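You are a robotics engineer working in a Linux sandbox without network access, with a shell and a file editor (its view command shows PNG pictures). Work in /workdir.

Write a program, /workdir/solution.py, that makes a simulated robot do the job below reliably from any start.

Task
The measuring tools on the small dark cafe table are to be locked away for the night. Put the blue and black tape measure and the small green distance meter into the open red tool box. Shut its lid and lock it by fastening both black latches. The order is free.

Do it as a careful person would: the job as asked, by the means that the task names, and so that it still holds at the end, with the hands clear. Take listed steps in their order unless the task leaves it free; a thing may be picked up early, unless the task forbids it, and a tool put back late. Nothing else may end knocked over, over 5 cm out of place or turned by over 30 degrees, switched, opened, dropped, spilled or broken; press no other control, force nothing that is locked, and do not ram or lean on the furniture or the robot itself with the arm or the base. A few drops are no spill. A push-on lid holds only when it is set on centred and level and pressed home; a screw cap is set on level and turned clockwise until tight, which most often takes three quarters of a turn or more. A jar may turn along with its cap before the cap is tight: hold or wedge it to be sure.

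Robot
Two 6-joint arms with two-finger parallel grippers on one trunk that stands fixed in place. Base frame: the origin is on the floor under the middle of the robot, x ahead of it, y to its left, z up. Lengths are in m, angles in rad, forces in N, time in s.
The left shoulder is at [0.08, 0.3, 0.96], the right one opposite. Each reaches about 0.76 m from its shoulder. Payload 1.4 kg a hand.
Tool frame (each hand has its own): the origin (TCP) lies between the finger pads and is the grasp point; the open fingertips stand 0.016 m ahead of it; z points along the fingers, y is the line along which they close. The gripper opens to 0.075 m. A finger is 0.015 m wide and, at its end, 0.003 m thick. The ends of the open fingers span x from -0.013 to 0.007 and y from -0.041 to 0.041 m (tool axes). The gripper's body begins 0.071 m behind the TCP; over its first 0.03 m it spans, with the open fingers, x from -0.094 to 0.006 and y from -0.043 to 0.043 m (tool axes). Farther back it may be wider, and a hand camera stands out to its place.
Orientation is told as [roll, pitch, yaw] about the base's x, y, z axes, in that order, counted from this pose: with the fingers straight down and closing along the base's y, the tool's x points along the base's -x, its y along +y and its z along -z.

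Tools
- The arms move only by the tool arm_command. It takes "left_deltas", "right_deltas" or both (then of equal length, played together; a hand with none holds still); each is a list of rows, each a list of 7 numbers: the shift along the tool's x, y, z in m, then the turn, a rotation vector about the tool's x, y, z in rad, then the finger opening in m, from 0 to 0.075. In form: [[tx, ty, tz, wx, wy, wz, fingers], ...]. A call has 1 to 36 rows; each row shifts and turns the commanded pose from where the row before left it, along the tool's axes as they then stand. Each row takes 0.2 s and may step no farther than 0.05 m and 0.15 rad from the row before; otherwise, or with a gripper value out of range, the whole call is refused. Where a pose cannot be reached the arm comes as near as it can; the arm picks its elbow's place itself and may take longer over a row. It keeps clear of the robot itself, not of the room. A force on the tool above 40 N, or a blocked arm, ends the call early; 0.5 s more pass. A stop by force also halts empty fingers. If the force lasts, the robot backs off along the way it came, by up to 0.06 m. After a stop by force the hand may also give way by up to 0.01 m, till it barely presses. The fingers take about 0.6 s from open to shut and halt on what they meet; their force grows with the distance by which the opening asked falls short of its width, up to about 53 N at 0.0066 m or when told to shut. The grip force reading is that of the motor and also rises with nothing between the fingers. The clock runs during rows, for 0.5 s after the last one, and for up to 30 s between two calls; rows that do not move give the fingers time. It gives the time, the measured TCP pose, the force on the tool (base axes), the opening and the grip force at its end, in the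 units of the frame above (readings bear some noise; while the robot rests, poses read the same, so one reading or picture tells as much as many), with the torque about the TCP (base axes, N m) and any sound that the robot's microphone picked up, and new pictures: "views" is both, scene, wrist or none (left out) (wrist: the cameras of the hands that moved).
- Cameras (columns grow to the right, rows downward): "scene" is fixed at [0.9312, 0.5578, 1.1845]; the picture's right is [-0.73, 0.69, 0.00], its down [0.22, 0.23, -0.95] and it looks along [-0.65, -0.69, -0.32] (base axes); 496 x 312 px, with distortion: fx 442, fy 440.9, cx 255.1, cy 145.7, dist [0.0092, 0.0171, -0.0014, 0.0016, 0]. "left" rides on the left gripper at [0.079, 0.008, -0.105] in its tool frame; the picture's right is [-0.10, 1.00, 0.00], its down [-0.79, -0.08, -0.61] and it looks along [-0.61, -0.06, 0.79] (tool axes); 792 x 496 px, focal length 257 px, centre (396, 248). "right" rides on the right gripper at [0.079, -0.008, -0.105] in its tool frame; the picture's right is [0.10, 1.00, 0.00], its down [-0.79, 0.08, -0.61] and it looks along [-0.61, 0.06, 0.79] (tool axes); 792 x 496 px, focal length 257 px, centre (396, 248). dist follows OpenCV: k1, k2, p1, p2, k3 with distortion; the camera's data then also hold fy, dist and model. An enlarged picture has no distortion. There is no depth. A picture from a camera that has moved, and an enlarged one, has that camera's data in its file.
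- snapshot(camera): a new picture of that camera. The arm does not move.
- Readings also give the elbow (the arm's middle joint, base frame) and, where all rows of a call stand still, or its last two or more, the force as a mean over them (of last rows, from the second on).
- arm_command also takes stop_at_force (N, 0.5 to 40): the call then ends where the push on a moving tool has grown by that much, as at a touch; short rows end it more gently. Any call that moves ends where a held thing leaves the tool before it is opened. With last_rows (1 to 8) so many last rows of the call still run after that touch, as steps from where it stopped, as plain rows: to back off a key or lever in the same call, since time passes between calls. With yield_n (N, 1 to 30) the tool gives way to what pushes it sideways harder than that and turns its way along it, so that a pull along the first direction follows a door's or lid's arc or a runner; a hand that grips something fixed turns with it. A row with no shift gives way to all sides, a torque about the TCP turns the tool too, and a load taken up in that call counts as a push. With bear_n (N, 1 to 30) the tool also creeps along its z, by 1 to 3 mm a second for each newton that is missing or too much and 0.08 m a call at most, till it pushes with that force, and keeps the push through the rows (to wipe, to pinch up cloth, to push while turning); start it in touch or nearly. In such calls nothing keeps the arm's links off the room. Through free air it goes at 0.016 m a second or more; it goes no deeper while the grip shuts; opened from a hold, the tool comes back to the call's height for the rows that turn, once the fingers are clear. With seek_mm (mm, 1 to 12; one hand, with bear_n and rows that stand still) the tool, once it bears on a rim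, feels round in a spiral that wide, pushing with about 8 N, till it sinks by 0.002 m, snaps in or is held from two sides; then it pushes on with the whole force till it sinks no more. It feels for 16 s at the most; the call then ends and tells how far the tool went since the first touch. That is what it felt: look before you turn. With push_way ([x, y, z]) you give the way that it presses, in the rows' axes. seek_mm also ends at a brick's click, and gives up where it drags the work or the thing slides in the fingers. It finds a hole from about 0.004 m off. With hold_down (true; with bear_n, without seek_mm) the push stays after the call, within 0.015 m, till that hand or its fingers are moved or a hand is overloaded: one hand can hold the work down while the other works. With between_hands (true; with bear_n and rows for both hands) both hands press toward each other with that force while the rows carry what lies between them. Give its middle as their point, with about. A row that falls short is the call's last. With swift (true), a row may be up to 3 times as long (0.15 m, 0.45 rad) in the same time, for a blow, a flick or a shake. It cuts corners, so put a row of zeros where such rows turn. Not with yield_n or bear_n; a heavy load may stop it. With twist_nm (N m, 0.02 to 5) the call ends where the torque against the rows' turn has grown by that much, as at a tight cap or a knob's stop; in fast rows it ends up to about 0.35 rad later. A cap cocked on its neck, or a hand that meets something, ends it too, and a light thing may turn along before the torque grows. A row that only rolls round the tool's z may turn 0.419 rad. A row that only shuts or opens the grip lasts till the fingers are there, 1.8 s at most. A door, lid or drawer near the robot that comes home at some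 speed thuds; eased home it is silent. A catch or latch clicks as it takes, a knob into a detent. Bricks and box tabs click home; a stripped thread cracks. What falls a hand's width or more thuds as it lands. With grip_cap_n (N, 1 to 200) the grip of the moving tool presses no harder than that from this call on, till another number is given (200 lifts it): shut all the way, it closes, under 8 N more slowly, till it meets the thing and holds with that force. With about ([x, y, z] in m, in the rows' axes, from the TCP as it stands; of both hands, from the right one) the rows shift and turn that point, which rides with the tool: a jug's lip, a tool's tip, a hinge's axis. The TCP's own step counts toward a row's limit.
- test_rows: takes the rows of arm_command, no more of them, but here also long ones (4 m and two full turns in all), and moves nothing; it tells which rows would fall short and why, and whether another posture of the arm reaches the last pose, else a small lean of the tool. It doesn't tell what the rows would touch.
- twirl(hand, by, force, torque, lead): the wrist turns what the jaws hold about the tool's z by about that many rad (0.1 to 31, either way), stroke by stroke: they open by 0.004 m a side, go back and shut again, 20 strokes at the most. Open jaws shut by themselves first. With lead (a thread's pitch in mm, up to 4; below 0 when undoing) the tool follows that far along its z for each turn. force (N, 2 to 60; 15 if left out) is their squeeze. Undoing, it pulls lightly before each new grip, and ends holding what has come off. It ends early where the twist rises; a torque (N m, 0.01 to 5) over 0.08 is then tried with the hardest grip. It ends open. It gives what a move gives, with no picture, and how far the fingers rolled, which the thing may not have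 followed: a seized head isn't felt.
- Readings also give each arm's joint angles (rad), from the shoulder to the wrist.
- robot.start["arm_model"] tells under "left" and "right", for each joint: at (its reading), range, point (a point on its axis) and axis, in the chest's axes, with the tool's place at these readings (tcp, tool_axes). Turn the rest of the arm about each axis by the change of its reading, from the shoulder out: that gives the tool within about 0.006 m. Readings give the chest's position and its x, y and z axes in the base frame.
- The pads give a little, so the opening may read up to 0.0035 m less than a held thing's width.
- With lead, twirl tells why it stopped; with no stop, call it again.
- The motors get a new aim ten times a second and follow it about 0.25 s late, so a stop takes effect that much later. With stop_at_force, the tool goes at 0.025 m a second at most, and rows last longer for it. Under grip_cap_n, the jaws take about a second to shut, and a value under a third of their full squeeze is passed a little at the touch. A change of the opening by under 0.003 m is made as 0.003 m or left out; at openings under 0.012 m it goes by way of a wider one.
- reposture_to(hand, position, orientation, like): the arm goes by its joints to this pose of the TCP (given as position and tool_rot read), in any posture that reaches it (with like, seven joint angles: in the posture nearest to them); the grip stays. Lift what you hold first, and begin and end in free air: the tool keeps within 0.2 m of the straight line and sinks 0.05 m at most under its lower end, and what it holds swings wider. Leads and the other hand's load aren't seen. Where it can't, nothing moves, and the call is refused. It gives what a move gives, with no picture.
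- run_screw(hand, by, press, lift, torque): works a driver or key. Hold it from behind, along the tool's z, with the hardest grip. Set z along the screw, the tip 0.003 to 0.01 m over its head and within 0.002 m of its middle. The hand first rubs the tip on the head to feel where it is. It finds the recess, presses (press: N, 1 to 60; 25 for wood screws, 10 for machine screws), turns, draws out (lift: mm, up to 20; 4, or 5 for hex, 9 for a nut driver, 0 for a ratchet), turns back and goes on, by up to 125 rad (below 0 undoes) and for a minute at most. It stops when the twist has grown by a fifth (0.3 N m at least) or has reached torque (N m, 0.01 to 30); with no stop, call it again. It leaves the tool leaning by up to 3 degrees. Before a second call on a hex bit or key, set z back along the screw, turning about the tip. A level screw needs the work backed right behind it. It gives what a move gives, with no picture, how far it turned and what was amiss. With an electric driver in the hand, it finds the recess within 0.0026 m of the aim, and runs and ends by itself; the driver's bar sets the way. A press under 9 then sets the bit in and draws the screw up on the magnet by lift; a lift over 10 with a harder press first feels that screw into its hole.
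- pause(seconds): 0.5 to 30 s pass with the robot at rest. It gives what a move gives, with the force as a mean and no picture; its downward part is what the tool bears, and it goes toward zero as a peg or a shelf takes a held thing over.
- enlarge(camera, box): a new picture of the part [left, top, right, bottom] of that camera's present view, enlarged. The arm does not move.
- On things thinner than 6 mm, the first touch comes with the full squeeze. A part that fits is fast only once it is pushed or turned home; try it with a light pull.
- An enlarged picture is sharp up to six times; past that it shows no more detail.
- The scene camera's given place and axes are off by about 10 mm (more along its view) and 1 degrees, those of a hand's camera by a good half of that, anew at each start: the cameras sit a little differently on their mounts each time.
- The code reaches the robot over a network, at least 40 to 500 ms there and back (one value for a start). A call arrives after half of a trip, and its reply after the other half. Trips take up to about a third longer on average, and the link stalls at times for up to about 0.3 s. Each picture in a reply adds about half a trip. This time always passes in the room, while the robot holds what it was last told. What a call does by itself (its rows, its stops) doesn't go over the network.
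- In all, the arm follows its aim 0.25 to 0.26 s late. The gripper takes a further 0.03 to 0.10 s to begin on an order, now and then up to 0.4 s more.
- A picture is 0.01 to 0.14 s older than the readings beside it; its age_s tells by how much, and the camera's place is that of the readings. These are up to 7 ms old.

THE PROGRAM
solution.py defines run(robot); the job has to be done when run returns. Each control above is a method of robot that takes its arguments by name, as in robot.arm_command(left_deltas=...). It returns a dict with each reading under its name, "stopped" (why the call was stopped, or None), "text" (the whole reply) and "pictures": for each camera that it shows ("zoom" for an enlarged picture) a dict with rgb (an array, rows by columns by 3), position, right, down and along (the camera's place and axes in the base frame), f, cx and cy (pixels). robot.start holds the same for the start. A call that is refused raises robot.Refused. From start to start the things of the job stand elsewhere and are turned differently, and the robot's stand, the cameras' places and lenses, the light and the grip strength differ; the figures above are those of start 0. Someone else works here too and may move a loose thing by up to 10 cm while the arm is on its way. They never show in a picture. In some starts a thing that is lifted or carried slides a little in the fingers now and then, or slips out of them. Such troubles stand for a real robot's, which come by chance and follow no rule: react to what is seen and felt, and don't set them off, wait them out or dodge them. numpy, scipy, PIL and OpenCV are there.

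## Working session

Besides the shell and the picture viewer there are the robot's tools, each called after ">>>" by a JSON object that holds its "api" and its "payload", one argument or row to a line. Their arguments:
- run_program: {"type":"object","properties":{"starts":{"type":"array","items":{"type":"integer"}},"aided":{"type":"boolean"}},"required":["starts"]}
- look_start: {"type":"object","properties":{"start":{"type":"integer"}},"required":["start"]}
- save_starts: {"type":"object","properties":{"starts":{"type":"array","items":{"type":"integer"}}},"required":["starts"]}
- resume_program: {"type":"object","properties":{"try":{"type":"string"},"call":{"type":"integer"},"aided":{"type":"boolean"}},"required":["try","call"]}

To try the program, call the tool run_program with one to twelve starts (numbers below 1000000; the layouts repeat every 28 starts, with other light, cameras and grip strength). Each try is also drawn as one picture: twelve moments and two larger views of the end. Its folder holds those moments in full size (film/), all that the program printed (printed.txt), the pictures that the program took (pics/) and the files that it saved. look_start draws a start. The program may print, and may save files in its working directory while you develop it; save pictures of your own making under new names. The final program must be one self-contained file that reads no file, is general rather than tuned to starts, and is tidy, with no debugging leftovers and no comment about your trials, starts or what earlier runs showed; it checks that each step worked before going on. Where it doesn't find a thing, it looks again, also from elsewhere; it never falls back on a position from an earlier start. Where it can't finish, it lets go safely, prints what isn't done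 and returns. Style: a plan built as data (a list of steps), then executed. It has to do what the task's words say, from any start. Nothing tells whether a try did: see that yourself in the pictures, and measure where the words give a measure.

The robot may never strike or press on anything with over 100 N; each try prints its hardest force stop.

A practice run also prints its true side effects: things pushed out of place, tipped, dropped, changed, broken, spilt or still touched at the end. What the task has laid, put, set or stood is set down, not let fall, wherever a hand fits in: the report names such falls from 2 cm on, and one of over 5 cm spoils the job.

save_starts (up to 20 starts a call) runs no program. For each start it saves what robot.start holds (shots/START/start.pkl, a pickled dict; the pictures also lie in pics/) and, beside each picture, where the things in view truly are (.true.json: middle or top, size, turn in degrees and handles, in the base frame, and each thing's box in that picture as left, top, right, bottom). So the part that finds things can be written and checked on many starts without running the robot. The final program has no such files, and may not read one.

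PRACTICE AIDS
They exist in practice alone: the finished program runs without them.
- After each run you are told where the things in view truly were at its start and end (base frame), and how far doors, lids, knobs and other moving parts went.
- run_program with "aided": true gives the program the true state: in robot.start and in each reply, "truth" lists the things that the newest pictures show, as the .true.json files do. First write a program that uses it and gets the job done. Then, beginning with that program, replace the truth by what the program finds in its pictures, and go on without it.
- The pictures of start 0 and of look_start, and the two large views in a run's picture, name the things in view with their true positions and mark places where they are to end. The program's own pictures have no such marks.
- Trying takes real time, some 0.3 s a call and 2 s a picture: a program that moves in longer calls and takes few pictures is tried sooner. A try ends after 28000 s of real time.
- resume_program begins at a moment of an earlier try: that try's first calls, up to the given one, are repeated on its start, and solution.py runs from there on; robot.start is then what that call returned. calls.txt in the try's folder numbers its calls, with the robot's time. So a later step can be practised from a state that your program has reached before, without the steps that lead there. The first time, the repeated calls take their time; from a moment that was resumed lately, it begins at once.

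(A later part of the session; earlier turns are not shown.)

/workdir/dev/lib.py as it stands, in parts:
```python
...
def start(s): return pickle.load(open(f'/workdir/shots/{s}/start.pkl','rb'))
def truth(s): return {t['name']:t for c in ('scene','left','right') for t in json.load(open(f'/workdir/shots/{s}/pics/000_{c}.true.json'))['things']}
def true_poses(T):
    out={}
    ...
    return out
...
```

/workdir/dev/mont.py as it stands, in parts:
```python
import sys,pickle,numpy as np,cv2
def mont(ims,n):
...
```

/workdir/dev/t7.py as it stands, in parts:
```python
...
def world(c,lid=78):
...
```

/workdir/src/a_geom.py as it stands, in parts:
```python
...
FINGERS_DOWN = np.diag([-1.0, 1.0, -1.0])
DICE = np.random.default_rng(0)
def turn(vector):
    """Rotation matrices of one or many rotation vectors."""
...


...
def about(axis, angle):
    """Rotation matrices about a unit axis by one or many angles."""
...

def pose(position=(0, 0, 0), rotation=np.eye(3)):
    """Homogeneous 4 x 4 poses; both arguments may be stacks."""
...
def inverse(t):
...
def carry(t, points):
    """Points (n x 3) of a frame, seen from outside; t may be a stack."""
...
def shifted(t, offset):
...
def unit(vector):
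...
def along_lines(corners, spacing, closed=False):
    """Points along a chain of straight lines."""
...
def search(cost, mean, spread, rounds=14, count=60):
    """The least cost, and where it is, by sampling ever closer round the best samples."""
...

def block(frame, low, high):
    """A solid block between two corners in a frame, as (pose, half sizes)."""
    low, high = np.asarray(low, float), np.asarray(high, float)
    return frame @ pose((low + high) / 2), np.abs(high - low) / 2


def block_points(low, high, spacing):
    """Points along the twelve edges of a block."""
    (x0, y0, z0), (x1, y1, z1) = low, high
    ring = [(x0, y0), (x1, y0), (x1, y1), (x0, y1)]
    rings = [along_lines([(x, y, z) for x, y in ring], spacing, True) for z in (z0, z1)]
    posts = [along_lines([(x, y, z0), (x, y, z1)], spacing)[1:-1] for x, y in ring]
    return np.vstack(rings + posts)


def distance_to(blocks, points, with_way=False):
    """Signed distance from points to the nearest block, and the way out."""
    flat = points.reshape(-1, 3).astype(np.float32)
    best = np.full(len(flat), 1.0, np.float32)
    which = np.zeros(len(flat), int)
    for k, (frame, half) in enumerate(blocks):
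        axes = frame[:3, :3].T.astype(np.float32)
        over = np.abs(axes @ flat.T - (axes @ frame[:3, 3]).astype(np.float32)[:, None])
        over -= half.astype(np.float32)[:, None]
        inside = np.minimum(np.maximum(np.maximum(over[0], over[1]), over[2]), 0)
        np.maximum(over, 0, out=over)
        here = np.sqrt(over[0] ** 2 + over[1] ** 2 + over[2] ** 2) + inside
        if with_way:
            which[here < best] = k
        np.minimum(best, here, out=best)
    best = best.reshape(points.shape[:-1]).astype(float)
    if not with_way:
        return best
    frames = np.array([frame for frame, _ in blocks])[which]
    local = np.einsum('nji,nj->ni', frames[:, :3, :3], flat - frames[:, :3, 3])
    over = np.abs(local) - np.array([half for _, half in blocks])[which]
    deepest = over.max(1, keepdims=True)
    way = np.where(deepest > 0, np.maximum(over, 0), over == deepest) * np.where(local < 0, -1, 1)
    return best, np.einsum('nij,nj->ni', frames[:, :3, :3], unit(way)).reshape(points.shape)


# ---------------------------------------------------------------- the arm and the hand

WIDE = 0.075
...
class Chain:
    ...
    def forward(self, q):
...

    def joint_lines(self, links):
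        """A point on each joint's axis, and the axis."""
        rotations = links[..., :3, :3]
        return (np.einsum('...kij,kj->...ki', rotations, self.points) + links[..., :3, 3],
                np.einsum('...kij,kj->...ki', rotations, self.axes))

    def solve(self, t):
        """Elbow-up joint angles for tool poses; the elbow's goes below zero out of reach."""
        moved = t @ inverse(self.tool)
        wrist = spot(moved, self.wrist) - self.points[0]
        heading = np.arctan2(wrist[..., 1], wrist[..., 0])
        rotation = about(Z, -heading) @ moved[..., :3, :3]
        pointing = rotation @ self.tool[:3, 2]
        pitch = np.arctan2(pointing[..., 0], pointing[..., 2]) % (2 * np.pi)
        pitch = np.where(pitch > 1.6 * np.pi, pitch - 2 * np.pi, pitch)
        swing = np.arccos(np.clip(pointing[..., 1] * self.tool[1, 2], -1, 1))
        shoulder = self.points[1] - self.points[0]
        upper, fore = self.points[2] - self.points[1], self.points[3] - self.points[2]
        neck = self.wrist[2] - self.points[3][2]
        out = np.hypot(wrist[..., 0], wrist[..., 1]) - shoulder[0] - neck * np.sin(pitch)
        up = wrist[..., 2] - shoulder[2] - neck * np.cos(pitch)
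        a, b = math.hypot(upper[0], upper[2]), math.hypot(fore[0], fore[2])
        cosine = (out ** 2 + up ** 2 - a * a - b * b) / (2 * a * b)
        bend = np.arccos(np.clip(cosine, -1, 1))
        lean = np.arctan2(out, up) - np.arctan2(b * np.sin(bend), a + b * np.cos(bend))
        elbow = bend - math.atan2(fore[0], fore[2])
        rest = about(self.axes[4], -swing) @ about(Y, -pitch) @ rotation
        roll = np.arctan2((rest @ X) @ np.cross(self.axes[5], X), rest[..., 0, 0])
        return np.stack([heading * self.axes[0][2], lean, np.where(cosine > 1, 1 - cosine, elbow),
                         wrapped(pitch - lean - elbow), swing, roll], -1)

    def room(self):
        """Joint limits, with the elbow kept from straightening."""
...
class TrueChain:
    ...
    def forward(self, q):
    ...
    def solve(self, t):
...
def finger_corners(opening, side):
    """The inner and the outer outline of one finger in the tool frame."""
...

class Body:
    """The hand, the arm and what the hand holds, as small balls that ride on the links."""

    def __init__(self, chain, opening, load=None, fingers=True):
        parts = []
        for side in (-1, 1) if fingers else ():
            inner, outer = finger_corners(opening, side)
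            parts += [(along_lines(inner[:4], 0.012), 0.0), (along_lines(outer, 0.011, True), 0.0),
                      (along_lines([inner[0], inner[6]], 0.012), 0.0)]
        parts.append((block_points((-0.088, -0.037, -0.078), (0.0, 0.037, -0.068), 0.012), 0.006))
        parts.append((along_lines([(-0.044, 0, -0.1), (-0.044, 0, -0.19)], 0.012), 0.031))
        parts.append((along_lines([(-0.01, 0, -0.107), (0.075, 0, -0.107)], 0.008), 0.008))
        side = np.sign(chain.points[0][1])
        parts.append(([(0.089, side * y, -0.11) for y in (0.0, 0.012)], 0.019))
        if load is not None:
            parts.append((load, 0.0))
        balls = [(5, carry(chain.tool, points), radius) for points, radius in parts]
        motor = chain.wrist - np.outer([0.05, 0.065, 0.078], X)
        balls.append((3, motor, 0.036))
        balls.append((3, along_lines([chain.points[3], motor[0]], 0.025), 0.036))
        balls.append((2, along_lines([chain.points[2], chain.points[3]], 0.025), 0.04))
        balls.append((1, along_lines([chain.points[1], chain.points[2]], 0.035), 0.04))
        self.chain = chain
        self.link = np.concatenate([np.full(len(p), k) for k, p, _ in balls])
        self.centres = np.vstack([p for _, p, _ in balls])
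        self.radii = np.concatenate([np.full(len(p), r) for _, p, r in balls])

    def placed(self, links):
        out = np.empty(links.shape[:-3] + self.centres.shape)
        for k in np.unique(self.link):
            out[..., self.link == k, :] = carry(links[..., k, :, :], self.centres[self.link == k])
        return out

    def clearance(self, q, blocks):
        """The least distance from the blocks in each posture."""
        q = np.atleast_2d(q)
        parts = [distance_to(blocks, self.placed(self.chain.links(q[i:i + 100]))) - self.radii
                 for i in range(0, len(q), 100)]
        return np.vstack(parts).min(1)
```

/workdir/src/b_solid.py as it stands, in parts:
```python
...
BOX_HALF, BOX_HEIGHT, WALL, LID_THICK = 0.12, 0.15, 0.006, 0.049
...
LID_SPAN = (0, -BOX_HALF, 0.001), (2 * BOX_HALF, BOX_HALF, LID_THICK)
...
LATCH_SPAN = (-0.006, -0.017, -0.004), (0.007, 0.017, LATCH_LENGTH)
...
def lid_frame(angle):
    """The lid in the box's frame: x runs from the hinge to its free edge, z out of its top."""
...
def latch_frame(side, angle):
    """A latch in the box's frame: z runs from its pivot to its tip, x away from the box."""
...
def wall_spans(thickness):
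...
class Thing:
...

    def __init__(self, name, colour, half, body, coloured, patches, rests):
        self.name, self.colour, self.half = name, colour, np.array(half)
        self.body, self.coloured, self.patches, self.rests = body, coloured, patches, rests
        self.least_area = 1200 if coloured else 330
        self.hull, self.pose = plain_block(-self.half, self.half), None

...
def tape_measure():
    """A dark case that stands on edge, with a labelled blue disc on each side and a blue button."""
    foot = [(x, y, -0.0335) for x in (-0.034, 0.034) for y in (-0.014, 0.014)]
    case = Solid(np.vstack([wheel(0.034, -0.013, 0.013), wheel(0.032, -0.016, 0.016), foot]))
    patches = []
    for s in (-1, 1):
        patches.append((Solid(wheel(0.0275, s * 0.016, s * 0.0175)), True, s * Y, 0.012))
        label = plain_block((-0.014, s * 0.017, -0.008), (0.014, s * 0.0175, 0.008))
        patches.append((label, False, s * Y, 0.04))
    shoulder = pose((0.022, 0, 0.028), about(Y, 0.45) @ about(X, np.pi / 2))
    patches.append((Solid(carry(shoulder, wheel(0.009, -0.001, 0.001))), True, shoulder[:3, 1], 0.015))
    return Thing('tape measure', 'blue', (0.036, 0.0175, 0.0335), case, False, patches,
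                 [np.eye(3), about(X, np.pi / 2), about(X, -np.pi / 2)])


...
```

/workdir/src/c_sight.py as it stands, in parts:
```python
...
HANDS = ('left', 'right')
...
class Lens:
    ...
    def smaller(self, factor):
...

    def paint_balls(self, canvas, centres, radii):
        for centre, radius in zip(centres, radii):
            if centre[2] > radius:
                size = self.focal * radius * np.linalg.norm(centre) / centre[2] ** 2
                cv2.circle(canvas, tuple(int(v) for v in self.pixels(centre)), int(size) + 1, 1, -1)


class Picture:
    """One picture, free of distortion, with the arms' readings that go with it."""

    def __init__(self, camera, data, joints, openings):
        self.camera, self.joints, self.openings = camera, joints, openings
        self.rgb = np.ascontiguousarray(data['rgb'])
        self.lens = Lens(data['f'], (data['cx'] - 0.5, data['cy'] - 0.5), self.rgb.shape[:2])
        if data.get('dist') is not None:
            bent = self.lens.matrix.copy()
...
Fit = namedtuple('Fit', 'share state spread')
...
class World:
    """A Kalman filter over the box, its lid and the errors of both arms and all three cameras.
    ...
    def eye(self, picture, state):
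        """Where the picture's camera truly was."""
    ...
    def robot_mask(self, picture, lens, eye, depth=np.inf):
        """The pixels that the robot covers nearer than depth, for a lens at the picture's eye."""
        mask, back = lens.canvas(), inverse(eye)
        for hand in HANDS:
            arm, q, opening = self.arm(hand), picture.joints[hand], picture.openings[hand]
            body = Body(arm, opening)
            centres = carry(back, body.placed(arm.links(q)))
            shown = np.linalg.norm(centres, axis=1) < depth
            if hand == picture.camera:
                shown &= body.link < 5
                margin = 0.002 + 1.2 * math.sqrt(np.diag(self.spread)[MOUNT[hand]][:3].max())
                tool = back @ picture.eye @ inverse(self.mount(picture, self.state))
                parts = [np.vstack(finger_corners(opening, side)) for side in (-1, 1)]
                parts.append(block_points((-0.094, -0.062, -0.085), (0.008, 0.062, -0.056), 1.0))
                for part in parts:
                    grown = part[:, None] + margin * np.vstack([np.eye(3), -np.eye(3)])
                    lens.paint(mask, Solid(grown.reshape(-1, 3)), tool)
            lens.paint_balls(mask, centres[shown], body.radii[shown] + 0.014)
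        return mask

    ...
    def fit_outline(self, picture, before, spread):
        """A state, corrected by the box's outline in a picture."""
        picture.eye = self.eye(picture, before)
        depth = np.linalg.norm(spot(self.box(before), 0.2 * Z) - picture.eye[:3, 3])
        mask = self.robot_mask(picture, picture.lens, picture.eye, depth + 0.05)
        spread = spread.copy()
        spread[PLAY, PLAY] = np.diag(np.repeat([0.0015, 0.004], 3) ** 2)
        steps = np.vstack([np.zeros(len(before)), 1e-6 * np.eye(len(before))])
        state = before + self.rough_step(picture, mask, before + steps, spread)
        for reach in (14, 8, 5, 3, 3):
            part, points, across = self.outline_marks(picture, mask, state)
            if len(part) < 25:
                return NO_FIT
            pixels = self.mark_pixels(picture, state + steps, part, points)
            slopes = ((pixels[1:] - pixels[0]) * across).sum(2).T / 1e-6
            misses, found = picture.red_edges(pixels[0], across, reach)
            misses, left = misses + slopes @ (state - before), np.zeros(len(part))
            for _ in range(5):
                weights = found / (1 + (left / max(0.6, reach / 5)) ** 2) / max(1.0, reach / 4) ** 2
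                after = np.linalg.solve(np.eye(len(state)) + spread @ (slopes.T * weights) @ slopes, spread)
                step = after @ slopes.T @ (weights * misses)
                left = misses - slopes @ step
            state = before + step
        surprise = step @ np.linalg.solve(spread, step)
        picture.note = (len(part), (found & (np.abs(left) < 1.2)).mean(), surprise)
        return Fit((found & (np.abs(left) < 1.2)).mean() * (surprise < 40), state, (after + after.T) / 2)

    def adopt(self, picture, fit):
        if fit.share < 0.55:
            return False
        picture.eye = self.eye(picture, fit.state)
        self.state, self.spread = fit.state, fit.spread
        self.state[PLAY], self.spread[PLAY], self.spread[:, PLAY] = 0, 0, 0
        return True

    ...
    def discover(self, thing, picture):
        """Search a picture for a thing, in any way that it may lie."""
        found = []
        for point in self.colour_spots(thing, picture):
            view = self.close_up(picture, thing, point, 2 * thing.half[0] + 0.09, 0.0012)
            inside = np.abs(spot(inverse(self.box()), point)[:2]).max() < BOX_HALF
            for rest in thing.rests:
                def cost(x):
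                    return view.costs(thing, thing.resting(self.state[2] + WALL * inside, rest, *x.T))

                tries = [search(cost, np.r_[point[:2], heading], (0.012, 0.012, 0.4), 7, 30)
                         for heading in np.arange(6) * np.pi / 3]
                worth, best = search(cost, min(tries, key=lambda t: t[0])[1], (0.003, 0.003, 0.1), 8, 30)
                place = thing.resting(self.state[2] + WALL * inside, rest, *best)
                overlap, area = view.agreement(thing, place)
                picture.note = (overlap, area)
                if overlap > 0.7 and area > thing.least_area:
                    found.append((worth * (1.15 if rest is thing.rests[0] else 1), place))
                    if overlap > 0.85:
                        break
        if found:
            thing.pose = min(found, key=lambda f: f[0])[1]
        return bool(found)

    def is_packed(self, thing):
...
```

View /workdir/dev/m.png

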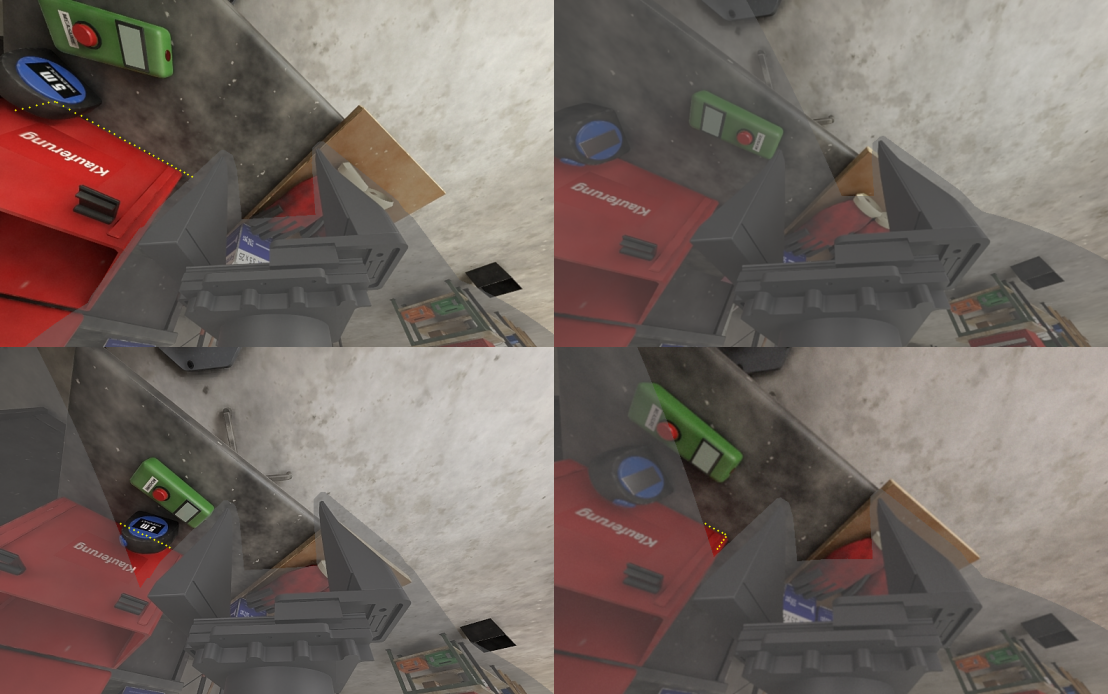

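```bash
cd /workdir; python3 - <<'E'
s=open('src/c_sight.py').read()
a=s.index("    def paint_balls(");b=s.index("class Picture:")
s=s[:a]+'''    def paint_balls(self, canvas, centres, radii):
        coarse, distances = self.smaller(4), np.linalg.norm(centres, axis=1)
        ahead = (centres[:, 2] > 0) & (distances > radii)
        if ahead.any():
            rays = unit(coarse.rays(np.mgrid[:coarse.shape[1], :coarse.shape[0]].T)).astype(np.float32)
            cones = centres[ahead] / np.sqrt(distances[ahead] ** 2 - radii[ahead] ** 2)[:, None]
            hit = ((rays @ cones.T.astype(np.float32)).max(-1) > 1).astype(np.uint8)
            canvas |= cv2.resize(hit, self.shape[::-1], interpolation=cv2.INTER_NEAREST)


'''+s[b:]
s=s.replace('''                if overlap > 0.7 and area > thing.least_area:
                    found.append((worth * (1.15 if rest is thing.rests[0] else 1), place))
''','''                upright = rest is thing.rests[0]
                if overlap > (0.7 if upright else 0.8) and area > (thing.least_area if upright else 1000):
                    found.append((worth * (1.15 if upright else 1), place))
''')
s=s.replace('''            body = Body(arm, opening)
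            centres''','''            body = Body(arm, opening, upper_arm=True)
            centres''')
s=s.replace("body.radii[shown] + 0.014)","body.radii[shown] + 0.012)")
s=s.replace('''        return Fit((found & (np.abs(left) < 1.2)).mean() * (surprise < 40), state, (after + after.T) / 2)''','''        share = ((found & (np.abs(left) < 1.2)).sum() - 6) / len(part)
        return Fit(share * (surprise < 40), state, (after + after.T) / 2)''')
s=s.replace("if fit.share < 0.55:","if fit.share < 0.53:")
open('src/c_sight.py','w').write(s)

s=open('src/a_geom.py').read()
a=s.index("def block(frame, low, high):");b=s.index("def block_points(")
s=s[:a]+'''def explore(cost, low, high, count=2000, keep=3):
    """Like search, but between bounds and from the best of a wide scatter."""
    low, high = np.array(low, float), np.array(high, float)
    samples = DICE.uniform(low, high, (count, len(low)))
    found = [search(lambda x: cost(x.clip(low, high)), samples[k], (high - low) / 10, 12, 48)
             for k in np.argsort(cost(samples))[:keep]]
    least, where = min(found, key=lambda f: f[0])
    return least, where.clip(low, high)


Block = namedtuple('Block', 'back half give')


def block(frame, low, high, give=0.0):
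    """An obstacle between two corners in a frame; fingertips and load may come nearer by give."""
    low, high = np.asarray(low, float), np.asarray(high, float)
    back = inverse(frame @ pose((low + high) / 2))[:3]
    return Block(back.astype(np.float32), (np.abs(high - low) / 2).astype(np.float32)[:, None], give)


'''+s[b:]
a=s.index("def distance_to(");b=s.index("# ---------------------------------------------------------------- the arm and the hand")
s=s[:a]+'''def distance_to(obstacle, points):
    """Signed distances from a block to points, given as four rows x, y, z, 1."""
    over = np.abs(obstacle.back @ points) - obstacle.half
    inside = np.minimum(np.maximum(np.maximum(over[0], over[1]), over[2]), 0)
    np.maximum(over, 0, out=over)
    return np.sqrt(over[0] ** 2 + over[1] ** 2 + over[2] ** 2) + inside


'''+s[b:]
a=s.index("    def joint_lines(");b=s.index("    def solve(self, t):")
s=s[:a]+s[b:]
s=s[:s.index("class Body:")]+'''class Body:
    """The hand, the arm and what the hand holds, as small balls that ride on the links."""

    def __init__(self, arm, opening, load=None, upper_arm=False):
        parts = []
        for side in (-1, 1):
            inner, outer = finger_corners(opening, side)
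            parts += [(along_lines(inner[:4], 0.012), 0.0), (along_lines(outer, 0.011, True), 0.0),
                      (along_lines([inner[0], inner[6]], 0.012), 0.0)]
        parts.append((block_points((-0.088, -0.037, -0.078), (0.0, 0.037, -0.068), 0.013), 0.006))
        parts.append((along_lines([(-0.044, 0, -0.1), (-0.044, 0, -0.19)], 0.015), 0.031))
        parts.append((along_lines([(-0.01, 0, -0.107), (0.075, 0, -0.107)], 0.01), 0.008))
        side = np.sign(arm.points[0][1])
        parts.append((np.array([(0.089, side * y, -0.11) for y in (0.0, 0.012)]), 0.019))
        tips = [points[:, 2] > -0.025 for points, _ in parts]
        if load is not None:
            parts.append((load, 0.0))
            tips.append(np.ones(len(load), bool))
        balls = [(5, carry(arm.tool, points), radius) for points, radius in parts]
        motor = arm.wrist - np.outer([0.05, 0.065, 0.078], X)
        balls.append((3, motor, 0.036))
        balls.append((3, along_lines([arm.points[3], motor[0]], 0.025), 0.036))
        balls.append((2, along_lines([arm.points[2], arm.points[3]], 0.025), 0.04))
        if upper_arm:
            balls.append((1, along_lines([arm.points[1], arm.points[2]], 0.03), 0.04))
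        self.arm = arm
        self.link = np.concatenate([np.full(len(p), k) for k, p, _ in balls])
        self.centres = np.vstack([p for _, p, _ in balls])
        self.radii = np.concatenate([np.full(len(p), r, np.float32) for _, p, r in balls])
        self.tips = np.zeros(len(self.link), np.float32)
        self.tips[:sum(map(len, tips))] = np.concatenate(tips)

    def placed(self, q):
        links = self.arm.links(q)
        out = np.empty(links.shape[:-3] + self.centres.shape)
        for k in np.unique(self.link):
            out[..., self.link == k, :] = carry(links[..., k, :, :], self.centres[self.link == k])
        return out

    def gaps(self, q, obstacles):
        """The distance from each obstacle (columns) in each posture (rows)."""
        q = np.atleast_2d(q)
        out = np.empty((len(q), len(obstacles)))
        for i in range(0, len(q), 60):
            points = np.ones((4, len(q[i:i + 60]) * len(self.link)), np.float32)
            points[:3] = self.placed(q[i:i + 60]).reshape(-1, 3).T
            for k, obstacle in enumerate(obstacles):
                distances = distance_to(obstacle, points).reshape(-1, len(self.link))
                out[i:i + 60, k] = (distances + (obstacle.give * self.tips - self.radii)).min(1)
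        return out

    def crowding(self, q, obstacles, scale=0.008):
        """A cost for postures: 1 at a touch or at a joint's limit, and fading with distance."""
        slack = self.arm.slack(q)
        cost = np.where(slack > 0, np.exp(-np.abs(slack) / 0.02), 50 - 50 * slack)
        gaps = self.gaps(q[slack > 0], obstacles) / scale
        cost[slack > 0] += np.where(gaps > 0, np.exp(-np.abs(gaps)), 1 - gaps).sum(1)
        return cost
'''
open('src/a_geom.py','w').write(s)
s=open('src/c_sight.py').read()
s=s.replace("body.placed(arm.links(q))","body.placed(q)")
open('src/c_sight.py','w').write(s)
E
cat > src/d_plan.py <<'E'


# ---------------------------------------------------------------- planning of motions

JOINT_REACH = np.array([0.4, 0.4, 0.3, 0.2, 0.15, 0.08])
OPEN_AIR = 0.04
Grasp = namedtuple('Grasp', 'cost hand opening posture hold')
Setting = namedtuple('Setting', 'cost posture place')


class Stuck(Exception):
    """A step can't go on as planned."""


def other_hand(hand):
    return HANDS[1 - HANDS.index(hand)]


def rest_posture(hand):
    """The arm drawn back and outward, with the fingers down."""
    return np.array([-0.55 if hand == 'left' else 0.55, -0.2, 2.0, 1.3, np.pi / 2, 0.0])


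def room_obstacles(world):
    """The table, the space beside and behind the box where other things stand, and the trunk."""
    box, base = world.box(), np.eye(4)
    return [block(box, (-0.6, -0.8, -0.2), (0.6, 0.6, 0.0), 0.014),
            block(box, (0.1, -0.8, 0), (0.6, -0.26, 0.05)),
            block(box, (-0.4, -0.8, 0), (0.1, -0.23, 0.17)),
            block(box, (-0.7, 0.17, 0), (-0.21, 0.8, 0.9)),
            block(base, (-0.12, -0.43, 0.77), (0.15, 0.43, 0.845)),
            block(base, (-0.12, -0.36, 0.845), (0.125, 0.36, 1.02))]


def arm_obstacles(world, hand, q):
    arm = world.arm(hand)
    links, elbow, wrist = arm.links(q), arm.points[2], arm.points[3]
    return [block(arm.forward(q), (-0.095, -0.062, -0.2), (0.11, 0.062, 0.016)),
            block(links[3], arm.wrist - (0.11, 0.04, 0.1), arm.wrist + 0.04),
            block(links[2], np.minimum(elbow, wrist) - 0.04, np.maximum(elbow, wrist) + 0.04)]


def lid_obstacles(world, angle, give=0.0):
    frame = world.box() @ lid_frame(angle)
    return [block(frame, LID_SPAN[0], np.add(LID_SPAN[1], (0.005, 0, 0)), give),
            block(frame, (0.1, -0.07, LID_THICK), (0.14, 0.07, LID_THICK + 0.035))]


def latch_obstacles(world, sides=(-1, 1)):
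    return [block(world.box() @ latch_frame(side, world.latches[side]), *LATCH_SPAN) for side in sides]


def box_obstacles(world, hollow):
    """The box without its lid: solid from outside, or with thick walls from inside."""
    box = world.box()
    if not hollow:
        return [block(box, (-BOX_HALF, -BOX_HALF, 0), (BOX_HALF, BOX_HALF, BOX_HEIGHT))]
    return ([block(box, *span) for span in wall_spans(0.03)]
            + [block(box, (-BOX_HALF, -BOX_HALF, -0.1), (BOX_HALF, BOX_HALF, WALL), 0.03)])


def thing_obstacle(thing, give=0.0):
    return block(thing.pose, -thing.half, thing.half + (0, 0, thing.knob), give)


def obstacles_for(world, hand, other_posture, hollow=False, without=None):
    """All that one arm has to keep clear of."""
    return (room_obstacles(world) + arm_obstacles(world, other_hand(hand), other_posture)
            + box_obstacles(world, hollow) + lid_obstacles(world, world.lid) + latch_obstacles(world)
            + [thing_obstacle(t) for t in world.things if t is not without and t.pose is not None
               and (hollow or not world.is_packed(t))])


def way_out(body, obstacles, q, way, length, clear=OPEN_AIR):
    """Postures that lead from a tight place along a way, dodging, till the hand is in the clear."""
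    path, drift = [np.array(q)], np.zeros(6)
    usual = np.repeat([0.003, 0.03], 3)
    for step in range(int(length / 0.01) + 8):
        here = body.arm.forward(path[-1])
        if step * 0.01 >= length and body.gaps(path[-1], obstacles).min() > clear:
            break

        def postures(x):
            shift = 0.01 * way + x[:, :3] - np.outer(x[:, :3] @ way, way)
            return body.arm.solve(pose(here[:3, 3] + shift, turn(x[:, 3:]) @ here[:3, :3]))

        def cost(x):
            ahead = postures(x)
            return (body.crowding(ahead, obstacles) + (np.abs(ahead - path[-1]).max(1) > 0.25)
                    + 0.004 * (((x - 0.5 * drift) / usual) ** 2).sum(1))

        drift = search(cost, 0.5 * drift, usual, 5, 36)[1]
        ahead = postures(drift[None])[0]
        if body.arm.slack(ahead) <= 0:
            break
        path.append(ahead)
    return np.array(path)


def curve(controls, count):
    t, k = np.linspace(0, 1, count)[:, None], np.arange(5)
    return (np.array([1, 4, 6, 4, 1]) * t ** k * (1 - t) ** (4 - k)) @ controls


def way_between(body, obstacles, first, last):
    """Postures on a smooth way through the open air between two postures."""
    limits = body.arm.room() + (0.02, -0.02)

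    def ways(x, count):
        ends = [np.broadcast_to(q, (len(x), 1, 6)) for q in (first, last)]
        return curve(np.concatenate([ends[0], x.reshape(-1, 3, 6).clip(*limits.T), ends[1]], 1), count)

    def cost(x):
        path = ways(x, 18)[:, 1:-1]
        gaps = body.gaps(path.reshape(-1, 6), obstacles).min(1).reshape(len(x), -1)
        length = np.linalg.norm(np.diff(ways(x, 18), axis=1) * JOINT_REACH, axis=2).sum(1)
        return length + 400 * (np.maximum(OPEN_AIR + 0.005 - gaps, 0) ** 2).sum(1)

    straight = np.linspace(first, last, 5)[1:4].ravel()
    wanted = min(OPEN_AIR, body.gaps([first, last], obstacles).min()) - 0.002
    best = (-1.0, None)
    for spread in (0, 0.25, 0.4, 0.6):
        controls = search(cost, straight, np.full(18, spread), 16, 48)[1] if spread else straight
        path = ways(controls[None], 80)[0]
        best = max(best, (body.gaps(path, obstacles).min(), path), key=lambda b: b[0])
        if best[0] > wanted * (0.7 if spread else 1):
            break
    if best[0] < min(0.012, wanted):
        raise Stuck('no free way for the arm')
    return best[1]


def level_frame(thing):
    """A frame in a thing's middle with z up and y across it, and its half sizes in that frame."""
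    up = np.argmax(np.abs(thing.pose[2, :3]))
    across = min((k for k in range(3) if k != up), key=lambda k: thing.half[k])
    z = np.eye(3)[up] * np.sign(thing.pose[2, up])
    axes = np.c_[np.cross(np.eye(3)[across], z), np.eye(3)[across], z]
    return pose((0, 0, 0), axes), np.abs(axes.T) @ thing.half


def grip_frames(half, flip, pitch, lean=0.0, along=0.0):
    """The tool in a thing's level frame, with the pads on its two sides."""
    height = max(0.004, 0.021 - half[2])
    position = np.stack(np.broadcast_arrays(along, 0 * pitch, height), -1)
    return pose(position, about(Z, flip) @ about(X, lean) @ FINGERS_DOWN @ about(Y, pitch))


def load_points(thing, hold):
    return carry(hold, block_points(-thing.half, thing.half, 0.014))


def plan_grasps(world, hand, thing, obstacles, pitches):
    """For each pitch of the fingers along a thing, the best way for a hand to take it."""
    arm, (level, half) = world.arm(hand), level_frame(thing)
    opening = min(WIDE, 2 * half[1] + 0.026)
    body = Body(arm, opening)
    shifts = (-0.02,) if thing.knob and abs(level[2, 2]) < 0.5 else (-0.3, 0, 0.3) * half[:1]
    most_lean = 0.5 if half[2] > half[1] else 0.25
    flip, lean, along = (g.ravel() for g in np.meshgrid((0, np.pi), np.linspace(-1, 1, 11) * most_lean, shifts))
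    along = along * (level[0, 0] or 1)
    grasps = []
    for pitch in pitches:
        tools = thing.pose @ level @ grip_frames(half, flip, np.full(len(flip), pitch), lean, along)
        postures = arm.solve(shifted(tools, np.outer(np.abs(np.sin(lean)) * opening * 0.4, Z)
                                     * (half[2] < half[1])))
        costs = (body.crowding(postures, obstacles) + 0.12 * (lean / most_lean) ** 2
                 + 0.2 * (along / half[0]) ** 2 + 0.05 * pitch ** 2)
        k = np.argmin(costs)
        hold = inverse(level @ grip_frames(half, flip[k], np.array(pitch), 0.0, along[k]))
        grasps.append(Grasp(costs[k], hand, opening, postures[k], hold))
    return grasps


def plan_setting(world, hand, thing, hold, obstacles, floor, low, high, most_tilt):
    """The best place to set a held thing down, between two corners on a floor in the box's frame."""
    arm, (level, half) = world.arm(hand), level_frame(thing)
    body = Body(arm, min(WIDE, 2 * half[1] + 0.014), load_points(thing, hold))

    def places(x):
        axes = about(Z, x[:, 2]) @ about(X, x[:, 3]) @ about(Y, x[:, 4])
        height = floor + np.abs(axes[:, 2]) @ half
        return world.box() @ pose(np.c_[x[:, :2], height], axes) @ inverse(level)

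    def cost(x):
        return (body.crowding(arm.solve(places(x) @ inverse(hold)), obstacles)
                + 0.05 * (x[:, 3] / most_tilt) ** 2 + 2 * x[:, 4] ** 2)

    least, best = explore(cost, (*low, -np.pi, -most_tilt, -0.15), (*high, np.pi, most_tilt, 0.15))
    place = places(best[None])[0]
    return Setting(least, arm.solve(place @ inverse(hold)), place)


def plan_packing(world, hand, thing, hold, other_posture):
    obstacles = obstacles_for(world, hand, other_posture, True, thing)
    half = level_frame(thing)[1]
    return plan_setting(world, hand, thing, hold, obstacles, WALL, (-0.085, -0.085), (0.085, 0.085),
                        0.28 if half[2] > half[1] else 0.42)
E
sed -i 's/def __init__(self, name, colour, half, body, coloured, patches, rests):/def __init__(self, name, colour, half, knob, body, coloured, patches, rests):/; s/self.name, self.colour, self.half = name, colour, np.array(half)/self.name, self.colour, self.half, self.knob = name, colour, np.array(half), knob/; s/(0.036, 0.0175, 0.0335), case/(0.036, 0.0175, 0.0335), 0.0, case/; s/return Thing(.distance meter., .green., half, /return Thing('"'distance meter', 'green'"', half, 0.01, /' src/b_solid.py
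cd dev; cat > u6.py <<'E'
from lib import *
def ideal(s):
    W=World(start(s));TP=true_poses(truth(s));W.state[:5]=[*TP['box'][:3,3],np.radians(135),np.radians(78)]
    for t in W.things: t.pose=TP[t.name]
    return W
if __name__=='__main__':
  W=ideal(0)
  for h in HANDS: print(W.arm(h).forward(rest_posture(h))[:3,3],W.chains[h].limits.T,Body(W.arm(h),WIDE).gaps(rest_posture(h),obstacles_for(W,h,rest_posture(other_hand(h))))*100)
  for s in map(int,sys.argv[1:]):
    W=ideal(s);line=str(s);t0=time.time()
    for t in W.things:
        for h in HANDS:
            o=rest_posture(other_hand(h));ob=obstacles_for(W,h,o,False,t);P=np.arange(-.6,.91,.15)
            G=plan_grasps(W,h,t,ob,P);best=(99,);pk=min(g.cost for g in G)
            for p,g in zip(P,G):
                if g.cost<min(best[0],1) and p>-.2:
                    st=plan_packing(W,h,t,g.hold,o)
                    if g.cost+st.cost<best[0]: best=(g.cost+st.cost,p,g,st)
            line+=f' |{t.name[0]}{h[0].upper()} pk{pk:5.2f} '
            if best[0]<99:
                c,p,g,st=best;line+='%.2f p%.2f %2d/%2d'%(c,p,1000*Body(W.arm(h),g.opening).gaps(g.posture,ob).min(),1000*Body(W.arm(h),2*t.half[1]+.014,load_points(t,g.hold)).gaps(st.posture,obstacles_for(W,h,o,True,t)).min())
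            else: line+=' '*16
    print(line,'%.0fs'%(time.time()-t0),flush=True)
E
export OMP_NUM_THREADS=1 OPENBLAS_NUM_THREADS=1; python3 u6.py $(seq 14 27) | tail -14 > /tmp/a.txt & python3 u6.py $(seq 0 13); wait; cat /tmp/a.txt
```

```text
[0.22 0.4  0.98] [[-2.58 -1.54  0.03 -1.54  0.03 -2.06]
 [ 3.02  2.06  3.05  1.54  3.11  2.06]] [[24.25 21.94 39.77 75.56 12.56  4.74 41.1  43.15 43.2  39.02 55.65 62.68 35.51 39.02 32.39 28.09]]
[ 0.22 -0.2   0.98] [[-2.58 -1.54  0.03 -1.54  0.03 -2.06]
 [ 3.02  2.06  3.05  1.54  3.11  2.06]] [[24.24 52.37 45.67 26.2  12.56  4.83 40.4  47.05 43.1  16.93 15.71 25.15 29.98 18.89 26.42 30.72]]
0 |tL pk 0.50 0.92 p0.00 13/17 |tR pk 0.22 0.56 p0.00 18/20 |dL pk 0.89                  |dR pk 0.89                  0s
1 |tL pk 0.56 1.36 p0.00  4/16 |tR pk 0.13 0.40 p0.30 24/20 |dL pk 0.11 0.43 p0.15 17/19 |dR pk 0.23                  1s
2 |tL pk 1.16                  |tR pk 1.40                  |dL pk 0.22 1.60 p0.15 16/ 4 |dR pk 0.29                  0s
3 |tL pk 0.11 0.41 p0.45 23/20 |tR pk 0.14 0.44 p0.15 20/20 |dL pk 1.55                  |dR pk 0.89 1.31 p0.15  8/20 1s
4 |tL pk 0.08 0.34 p0.45 25/20 |tR pk 0.19 0.52 p0.15 22/19 |dL pk 0.10 0.43 p0.15 18/20 |dR pk 0.32 0.82 p0.30 12/19 1s
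5 |tL pk 1.14                  |tR pk 0.22 0.50 p0.45 18/20 |dL pk 0.14 1.79 p0.15 14/ 3 |dR pk 0.13 0.48 p0.15 18/20 1s
6 |tL pk 0.27                  |tR pk 0.40 0.67 p0.30  9/20 |dL pk 0.09 0.45 p0.30 17/19 |dR pk 0.13 0.78 p-0.15 18/16 1s
7 |tL pk 0.11 0.30 p0.30 29/20 |tR pk 0.40 1.19 p-0.15 11/16 |dL pk 0.12 0.41 p0.45 17/20 |dR pk 0.24                  1s
8 |tL pk 0.91 1.12 p0.45  6/19 |tR pk 2.93                  |dL pk 0.13 0.42 p0.45 17/19 |dR pk 0.17 0.75 p0.00 18/15 1s
9 |tL pk 0.13 0.40 p0.45 23/20 |tR pk 0.11 0.45 p0.15 24/20 |dL pk 0.11 0.58 p0.00 19/16 |dR pk75.63                  1s
10 |tL pk 0.20 0.45 p0.45 20/20 |tR pk 0.48 0.78 p0.15 14/19 |dL pk 0.11 0.58 p0.00 18/17 |dR pk 0.13 0.82 p0.00 16/19 2s
11 |tL pk 0.20                  |tR pk 0.47 0.73 p0.30 11/20 |dL pk 0.11 0.45 p0.30 16/19 |dR pk 0.42                  1s
12 |tL pk 0.25 0.71 p0.15 15/20 |tR pk 0.35 1.13 p0.00  5/19 |dL pk 0.10 0.44 p0.15 17/20 |dR pk 0.16                  1s
13 |tL pk 1.08                  |tR pk 1.09                  |dL pk 0.15 0.47 p0.45 17/20 |dR pk 0.20 0.87 p-0.15 16/16 1s
14 |tL pk 0.29 0.60 p0.15 13/19 |tR pk 0.07 0.52 p0.15 16/20 |dL pk 0.11 0.44 p0.45 17/19 |dR pk 0.17 1.03 p-0.15 16/15 1s
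15 |tL pk 0.09 0.37 p0.15 24/19 |tR pk 0.08 0.37 p0.15 24/19 |dL pk 0.24 1.08 p-0.15 11/12 |dR pk 0.37 1.22 p-0.15 10/12 1s
16 |tL pk 0.06 0.45 p0.15 19/19 |tR pk 0.06 0.38 p0.15 23/20 |dL pk 0.29 0.64 p0.30 15/19 |dR pk 0.49 1.12 p-0.15 10/16 1s
17 |tL pk 0.11 0.50 p0.30 21/19 |tR pk 0.11 0.56 p0.00 19/20 |dL pk 0.10 0.44 p0.30 17/19 |dR pk 0.17                  1s
18 |tL pk 1.19                  |tR pk 0.17 0.45 p0.45 23/19 |dL pk 0.09 1.24 p-0.15 18/ 8 |dR pk 0.13                  1s
19 |tL pk 0.30 0.54 p0.45  9/19 |tR pk 0.32                  |dL pk 0.29 0.64 p0.15 16/19 |dR pk 0.56                  1s
20 |tL pk 0.05 0.26 p0.45 33/19 |tR pk 0.14 0.51 p0.00 21/19 |dL pk 0.11 0.44 p0.15 17/19 |dR pk 0.22                  1s
21 |tL pk 0.22 0.76 p0.30 13/20 |tR pk 0.34 1.01 p-0.15 13/14 |dL pk 0.16 0.48 p0.30 17/20 |dR pk 0.41 1.54 p-0.15  2/15 1s
22 |tL pk 0.02 1.39 p0.45 33/ 1 |tR pk 0.02 0.31 p0.30 30/19 |dL pk 0.13 1.25 p0.15 18/ 7 |dR pk 0.22                  1s
23 |tL pk 0.55                  |tR pk 0.13 0.41 p0.45 22/19 |dL pk 0.78                  |dR pk 0.26 0.61 p0.30 15/19 1s
24 |tL pk 0.04 0.30 p0.45 27/19 |tR pk 0.03 0.38 p0.00 32/19 |dL pk 0.10 0.40 p0.15 17/19 |dR pk 0.31                  1s
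25 |tL pk 0.40 0.60 p0.45 14/20 |tR pk 0.40 0.67 p0.30 19/20 |dL pk 1.57                  |dR pk 0.47 0.82 p0.15 15/18 0s
26 |tL pk 0.06 0.27 p0.45 29/20 |tR pk 0.21 0.60 p0.15 15/19 |dL pk 0.13 0.45 p0.30 17/20 |dR pk 0.47                  1s
27 |tL pk 0.03 1.29 p0.45 29/ 2 |tR pk 0.04 0.53 p-0.15 30/19 |dL pk 0.47 1.72 p0.00  8/ 6 |dR pk 0.48 1.02 p0.00 10/15 1s
```

```bash
cd /workdir; python3 - <<'E'
s=open('src/d_plan.py').read()
a=s.index("def rest_posture(hand):");b=s.index("def room_obstacles")
s=s[:a]+s[b:]
s=s.replace("OPEN_AIR = 0.04\n","OPEN_AIR = 0.04\nAT_REST = np.array([-0.55, -0.15, 1.95, 1.3, np.pi / 2, 0.0])\n")
s=s.replace("def plan_setting(world, hand, thing, hold, obstacles, floor, low, high, most_tilt):","def plan_setting(world, hand, thing, hold, obstacles, floor, corners, most_tilt, afterwards=None):")
s=s.replace('''        return (body.crowding(arm.solve(places(x) @ inverse(hold)), obstacles)
                + 0.05 * (x[:, 3] / most_tilt) ** 2 + 2 * x[:, 4] ** 2)

    least, best = explore(cost, (*low, -np.pi, -most_tilt, -0.15), (*high, np.pi, most_tilt, 0.15))
''','''        costs = (body.crowding(arm.solve(places(x) @ inverse(hold)), obstacles)
                 + 0.3 * x[:, 3] ** 2 + 2 * x[:, 4] ** 2)
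        return costs + afterwards(places(x)) if afterwards else costs

    limits = np.array([np.pi, most_tilt, min(most_tilt, 0.15)])
    least, best = explore(cost, np.r_[corners[0], -limits], np.r_[corners[1], limits])
''')
s=s[:s.index("def plan_packing(")]+'''def plan_packing(world, hand, thing, hold):
    """Where in the box to set a held thing down."""
    half = level_frame(thing)[1]
    return plan_setting(world, hand, thing, hold, obstacles_for(world, hand, AT_REST, True, thing), WALL,
                        ((-0.085, -0.085), (0.085, 0.085)), 0.28 if half[2] > half[1] else 0.42)


def plan_staging(world, hand, thing, hold, packer):
    """Where on the table to set a held thing down, so that the packer can take it well from there."""
    arm, (level, half) = world.arm(packer), level_frame(thing)
    body = Body(arm, min(WIDE, 2 * half[1] + 0.026))
    obstacles = obstacles_for(world, packer, AT_REST, without=thing)
    grips = [level @ grip_frames(half, flip, np.array(GOOD_PITCH)) for flip in (0, np.pi)]

    def next_grasp(places):
        return np.min([body.crowding(arm.solve(places @ grip), obstacles) for grip in grips], 0)

    return plan_setting(world, hand, thing, hold, obstacles_for(world, hand, AT_REST, without=thing), 0.0,
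                        ((0.2, -0.13), (0.3, 0.07)), 0.06, next_grasp)


def plan_transfer(world, thing):
    """The best way to get a thing into the box: at once, or by way of a better place on the table."""
    grasps, best = [], Transfer(np.inf, None, None, None)
    for hand in HANDS:
        obstacles = obstacles_for(world, hand, AT_REST, without=thing)
        grasps += zip(plan_grasps(world, hand, thing, obstacles, PITCHES), PITCHES)
    grasps.sort(key=lambda pair: pair[0].cost)
    for grasp, pitch in grasps:
        if grasp.cost + 0.2 < min(best.cost, 1.5) and -0.2 < pitch < 0.7:
            setting = plan_packing(world, grasp.hand, thing, grasp.hold)
            best = min(best, Transfer(grasp.cost + setting.cost, grasp, setting, None), key=lambda t: t.cost)
    if best.cost > 0.8:
        level, half = level_frame(thing)
        hold = inverse(level @ grip_frames(half, 0.0, np.array(GOOD_PITCH)))
        packing = {hand: plan_packing(world, hand, thing, hold).cost for hand in HANDS}
        packer = min(HANDS, key=packing.get)
        for grasp, _ in grasps[:3]:
            setting = plan_staging(world, grasp.hand, thing, grasp.hold, packer)
            cost = grasp.cost + setting.cost + packing[packer] - 0.15
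            best = min(best, Transfer(cost, grasp, setting, packer), key=lambda t: t.cost)
    return best
'''
s=s.replace("Setting = namedtuple('Setting', 'cost posture place')\n","Setting = namedtuple('Setting', 'cost posture place')\nTransfer = namedtuple('Transfer', 'cost grasp setting packer')\nPITCHES, GOOD_PITCH = np.arange(-0.6, 1.21, 0.15), 0.35\n")
open('src/d_plan.py','w').write(s)
E
cd dev; cat > u6.py <<'E'
from lib import *
def ideal(s):
    W=World(start(s));TP=true_poses(truth(s));W.state[:5]=[*TP['box'][:3,3],np.radians(135),np.radians(78)]
    for t in W.things: t.pose=TP[t.name]
    return W
def desc(W,t,tr):
    g,st=tr.grasp,tr.setting;h=g.hand;arm=W.arm(h);ob=obstacles_for(W,h,AT_REST,False,t);b=Body(arm,g.opening)
    ob2=obstacles_for(W,h,AT_REST,tr.packer is None,t);b2=Body(arm,2*t.half[1]+.014,load_points(t,g.hold))
    p1=way_out(b,ob+[thing_obstacle(t,.012)],g.posture,Z,.08);p2=way_out(b2,ob2,st.posture,Z,.17 if tr.packer is None else .05)
    return f"{t.name[0]}{h[0].upper()}{'*' if tr.packer else ' '}%.2f %2d/%2d(%2d/%2d n%d,%d) "%(tr.cost,1000*b.gaps(g.posture,ob).min(),1000*b2.gaps(st.posture,ob2).min(),1000*b.gaps(p1,ob).min(),1000*b2.gaps(p2,ob2).min(),len(p1),len(p2))
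if __name__=='__main__':
  for s in map(int,sys.argv[1:]):
    line='%2d'%s;t0=time.time()
    for order in (1,-1):
        W=ideal(s);line+=' | '
        for t in W.things[::order]:
            for _ in range(2):
                tr=plan_transfer(W,t);line+=desc(W,t,tr);t.pose=tr.setting.place
                if tr.packer is None: break
    print(line,'%.0fs'%(time.time()-t0),flush=True)
E
export OMP_NUM_THREADS=1 OPENBLAS_NUM_THREADS=1; python3 u6.py $(seq 14 27) > /tmp/a.txt & python3 u6.py $(seq 0 13); wait; cat /tmp/a.txt
```

```text
 0 | tR 0.56 18/20(18/20 n9,18) dR 1.09 18/ 6(18/ 6 n9,18)  | dL*1.36  2/14( 2/14 n9,6) dR 0.41 23/18(23/18 n11,26) tL 1.03 27/ 7(24/ 7 n9,18)  6s
 1 | tR 0.40 24/20(24/20 n13,26) dL*1.02 18/13(18/13 n9,6) dR 0.88 21/ 7(21/ 7 n9,26)  | dL 0.43 17/19(17/19 n9,18) tR 1.32 24/ 3(24/ 3 n9,26)  6s
 2 | tL*1.75  9/13( 9/13 n9,6) tR 0.40 19/20(19/20 n9,26) dL*1.03 17/13(17/13 n9,6) dR 0.85 20/ 7(20/ 6 n9,26)  | dL*0.77 17/13(17/13 n9,7) dR 0.41 21/20(21/20 n9,26) tL*2.06 13/13(13/13 n13,6) tR 1.56 30/ 2(21/ 2 n9,24)  9s
 3 | tL 0.39 23/20(23/20 n11,18) dR 1.34 11/ 9(11/ 9 n14,26)  | dR 1.31  8/20( 8/20 n9,26) tL*1.14 27/14(27/14 n9,6) tR 1.01 34/ 9(34/ 9 n9,26)  7s
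 4 | tL 0.28 30/20(30/20 n14,18) dL 0.87 17/ 7(17/ 7 n9,18)  | dL 0.44 18/20(18/20 n9,18) tR 1.07 22/ 6(14/ 6 n9,26)  5s
 5 | tR 0.50 18/20(18/20 n9,18) dR 0.97 17/ 7(17/ 6 n9,26)  | dR 0.48 18/20(18/20 n9,26) tR*1.51 23/14(23/14 n11,6) tR 1.01 29/ 4(29/ 4 n9,18)  6s
 6 | tR 0.65  9/20( 9/20 n9,26) dL*0.98 19/14(19/14 n9,6) dR 0.85 21/ 7(21/ 6 n9,26)  | dL 0.45 17/19(17/19 n9,18) tR 1.08 32/ 8(32/ 8 n9,26)  6s
 7 | tL 0.30 29/20(29/20 n14,25) dL 0.87 17/ 6(17/ 6 n9,25)  | dL 0.41 17/20(17/20 n9,18) tR 1.23 16/ 4(13/ 4 n11,26)  4s
 8 | tL 1.08  6/19( 6/19 n12,18) dL 1.01 18/10(18/10 n9,18)  | dL 0.41 17/19(17/19 n9,18) tL 2.21 14/ 0(14/ 0 n17,18)  5s
 9 | tL 0.41 24/20(24/20 n9,18) dL*0.98 17/14(17/14 n9,6) dR 0.86 20/ 9(20/ 9 n9,26)  | dL 0.64 19/13(19/13 n9,18) tR 1.39 24/ 4(18/ 4 n9,18)  5s
10 | tL 0.37 21/20(21/20 n13,18) dL*0.97 18/14(18/14 n9,6) dL 0.81 21/ 7(21/ 6 n9,18)  | dL 0.57 18/16(18/16 n9,18) tL*1.96 24/14(24/14 n13,6) tR 1.76 36/ 1(36/ 1 n9,18)  8s
11 | tR 0.73 11/20(11/20 n9,26) dL*1.03 17/13(17/13 n9,6) dR 0.89 21/ 6(21/ 6 n9,26)  | dL 0.46 17/19(17/19 n9,18) tL*1.39 30/13(30/13 n9,6) tR 1.32 31/ 3(31/ 3 n9,26)  7s
12 | tL 0.69 15/20(12/20 n9,18) dL 0.87 17/ 7(17/ 7 n9,18)  | dL 0.44 17/20(17/20 n9,18) tR 1.45 23/ 2(23/ 2 n11,26)  4s
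13 | tL*1.50  4/14( 4/14 n12,7) tL 0.27 27/20(27/20 n9,18) dL 0.87 17/ 7(17/ 6 n9,18)  | dL 0.47 17/20(17/20 n9,18) tL*1.71 19/14(19/14 n11,6) tR 1.28 32/ 2(32/ 2 n9,26)  7s
14 | tR 0.47 16/20(16/20 n10,18) dR*1.10 17/14(17/14 n9,6) dR 0.94 21/ 7(21/ 7 n9,18)  | dL 0.44 17/19(17/19 n9,18) tR 0.96 31/ 8(31/ 8 n9,24)  7s
15 | tL 0.35 24/19(24/19 n9,18) dL*0.99 17/13(17/13 n9,6) dL 0.81 20/ 7(20/ 7 n9,18)  | dL*0.67 17/13(17/13 n9,6) dL 0.40 21/19(21/19 n9,18) tR 1.27 33/ 5(33/ 5 n9,25)  8s
16 | tR 0.40 26/20(26/20 n9,18) dL*1.66 18/14(17/14 n9,6) dR 0.94 23/ 7(23/ 6 n9,18)  | dL 0.61 16/19(16/19 n9,18) tR 1.63 33/ 2(33/ 0 n9,26)  6s
17 | tL 0.47 21/19(18/19 n9,18) dL 0.86 17/ 7(17/ 7 n9,18)  | dL 0.43 17/19(17/19 n9,18) tR 1.32 24/ 4(24/ 4 n9,18)  4s
18 | tR 0.45 23/19(23/19 n13,26) dL*0.96 18/13(18/13 n9,6) dR 0.83 20/ 7(20/ 7 n9,26)  | dL*0.55 18/13(18/13 n9,6) dR 0.42 20/19(20/19 n9,26) tR*1.42 23/13(23/13 n12,6) tR 1.09 30/ 4(29/ 4 n9,18)  8s
19 | tL 0.54  9/19( 9/19 n9,18) dL 1.08 15/ 7(15/ 7 n9,18)  | dL 0.64 16/19(16/19 n11,18) tL*1.44 34/13(34/13 n9,6) tR 1.06 33/ 4(31/ 4 n9,26)  5s
20 | tL 0.24 33/19(27/19 n10,18) dL 0.89 17/ 7(17/ 6 n9,18)  | dL 0.44 17/19(17/19 n9,18) tR 1.08 28/ 5(23/ 5 n9,26)  4s
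21 | tL 0.73 13/20(13/20 n11,18) dL 0.85 17/ 7(17/ 7 n9,18)  | dL 0.54 17/19(17/19 n9,18) tL*1.17 30/14(30/14 n9,7) tR 1.18 35/ 5(33/ 5 n9,26)  6s
22 | tR 0.28 33/19(33/19 n9,18) dL*1.09 18/14(18/14 n14,6) dR 0.90 21/ 7(21/ 7 n9,18)  | dL*0.62 18/14(18/14 n9,7) dR 0.46 20/19(20/19 n9,26) tR*1.01 33/13(33/13 n9,6) tR 1.09 34/ 7(34/ 7 n9,26)  9s
23 | tR 0.41 22/19(22/19 n13,18) dR 1.06 15/ 7(15/ 7 n14,26)  | dR 0.61 15/19(15/16 n9,26) tR 0.95 22/ 6(22/ 6 n14,26)  5s
24 | tL 0.28 23/19(19/19 n13,18) dL 0.85 17/ 7(17/ 7 n9,18)  | dL 0.40 17/19(17/19 n9,18) tR 1.13 33/ 5(28/ 5 n9,26)  5s
25 | tL 0.54 14/20(14/20 n13,18) dR*1.34 15/14(15/14 n9,6) dL 0.88 20/ 6(20/ 6 n9,18)  | dR 0.82 15/18(15/15 n9,26) tL 1.35 14/ 5(14/ 5 n14,18)  6s
26 | tL 0.25 29/20(29/20 n13,18) dL 0.86 17/ 7(17/ 6 n9,18)  | dL 0.45 17/20(17/20 n9,18) tR 1.62 18/ 0(15/ 0 n9,26)  4s
27 | tR 0.50 27/19(27/19 n9,18) dR 1.12 16/ 7(16/ 6 n9,26)  | dR 0.96 10/20(10/20 n15,18) tR 1.10 35/ 4(35/ 4 n9,18)  5s
```

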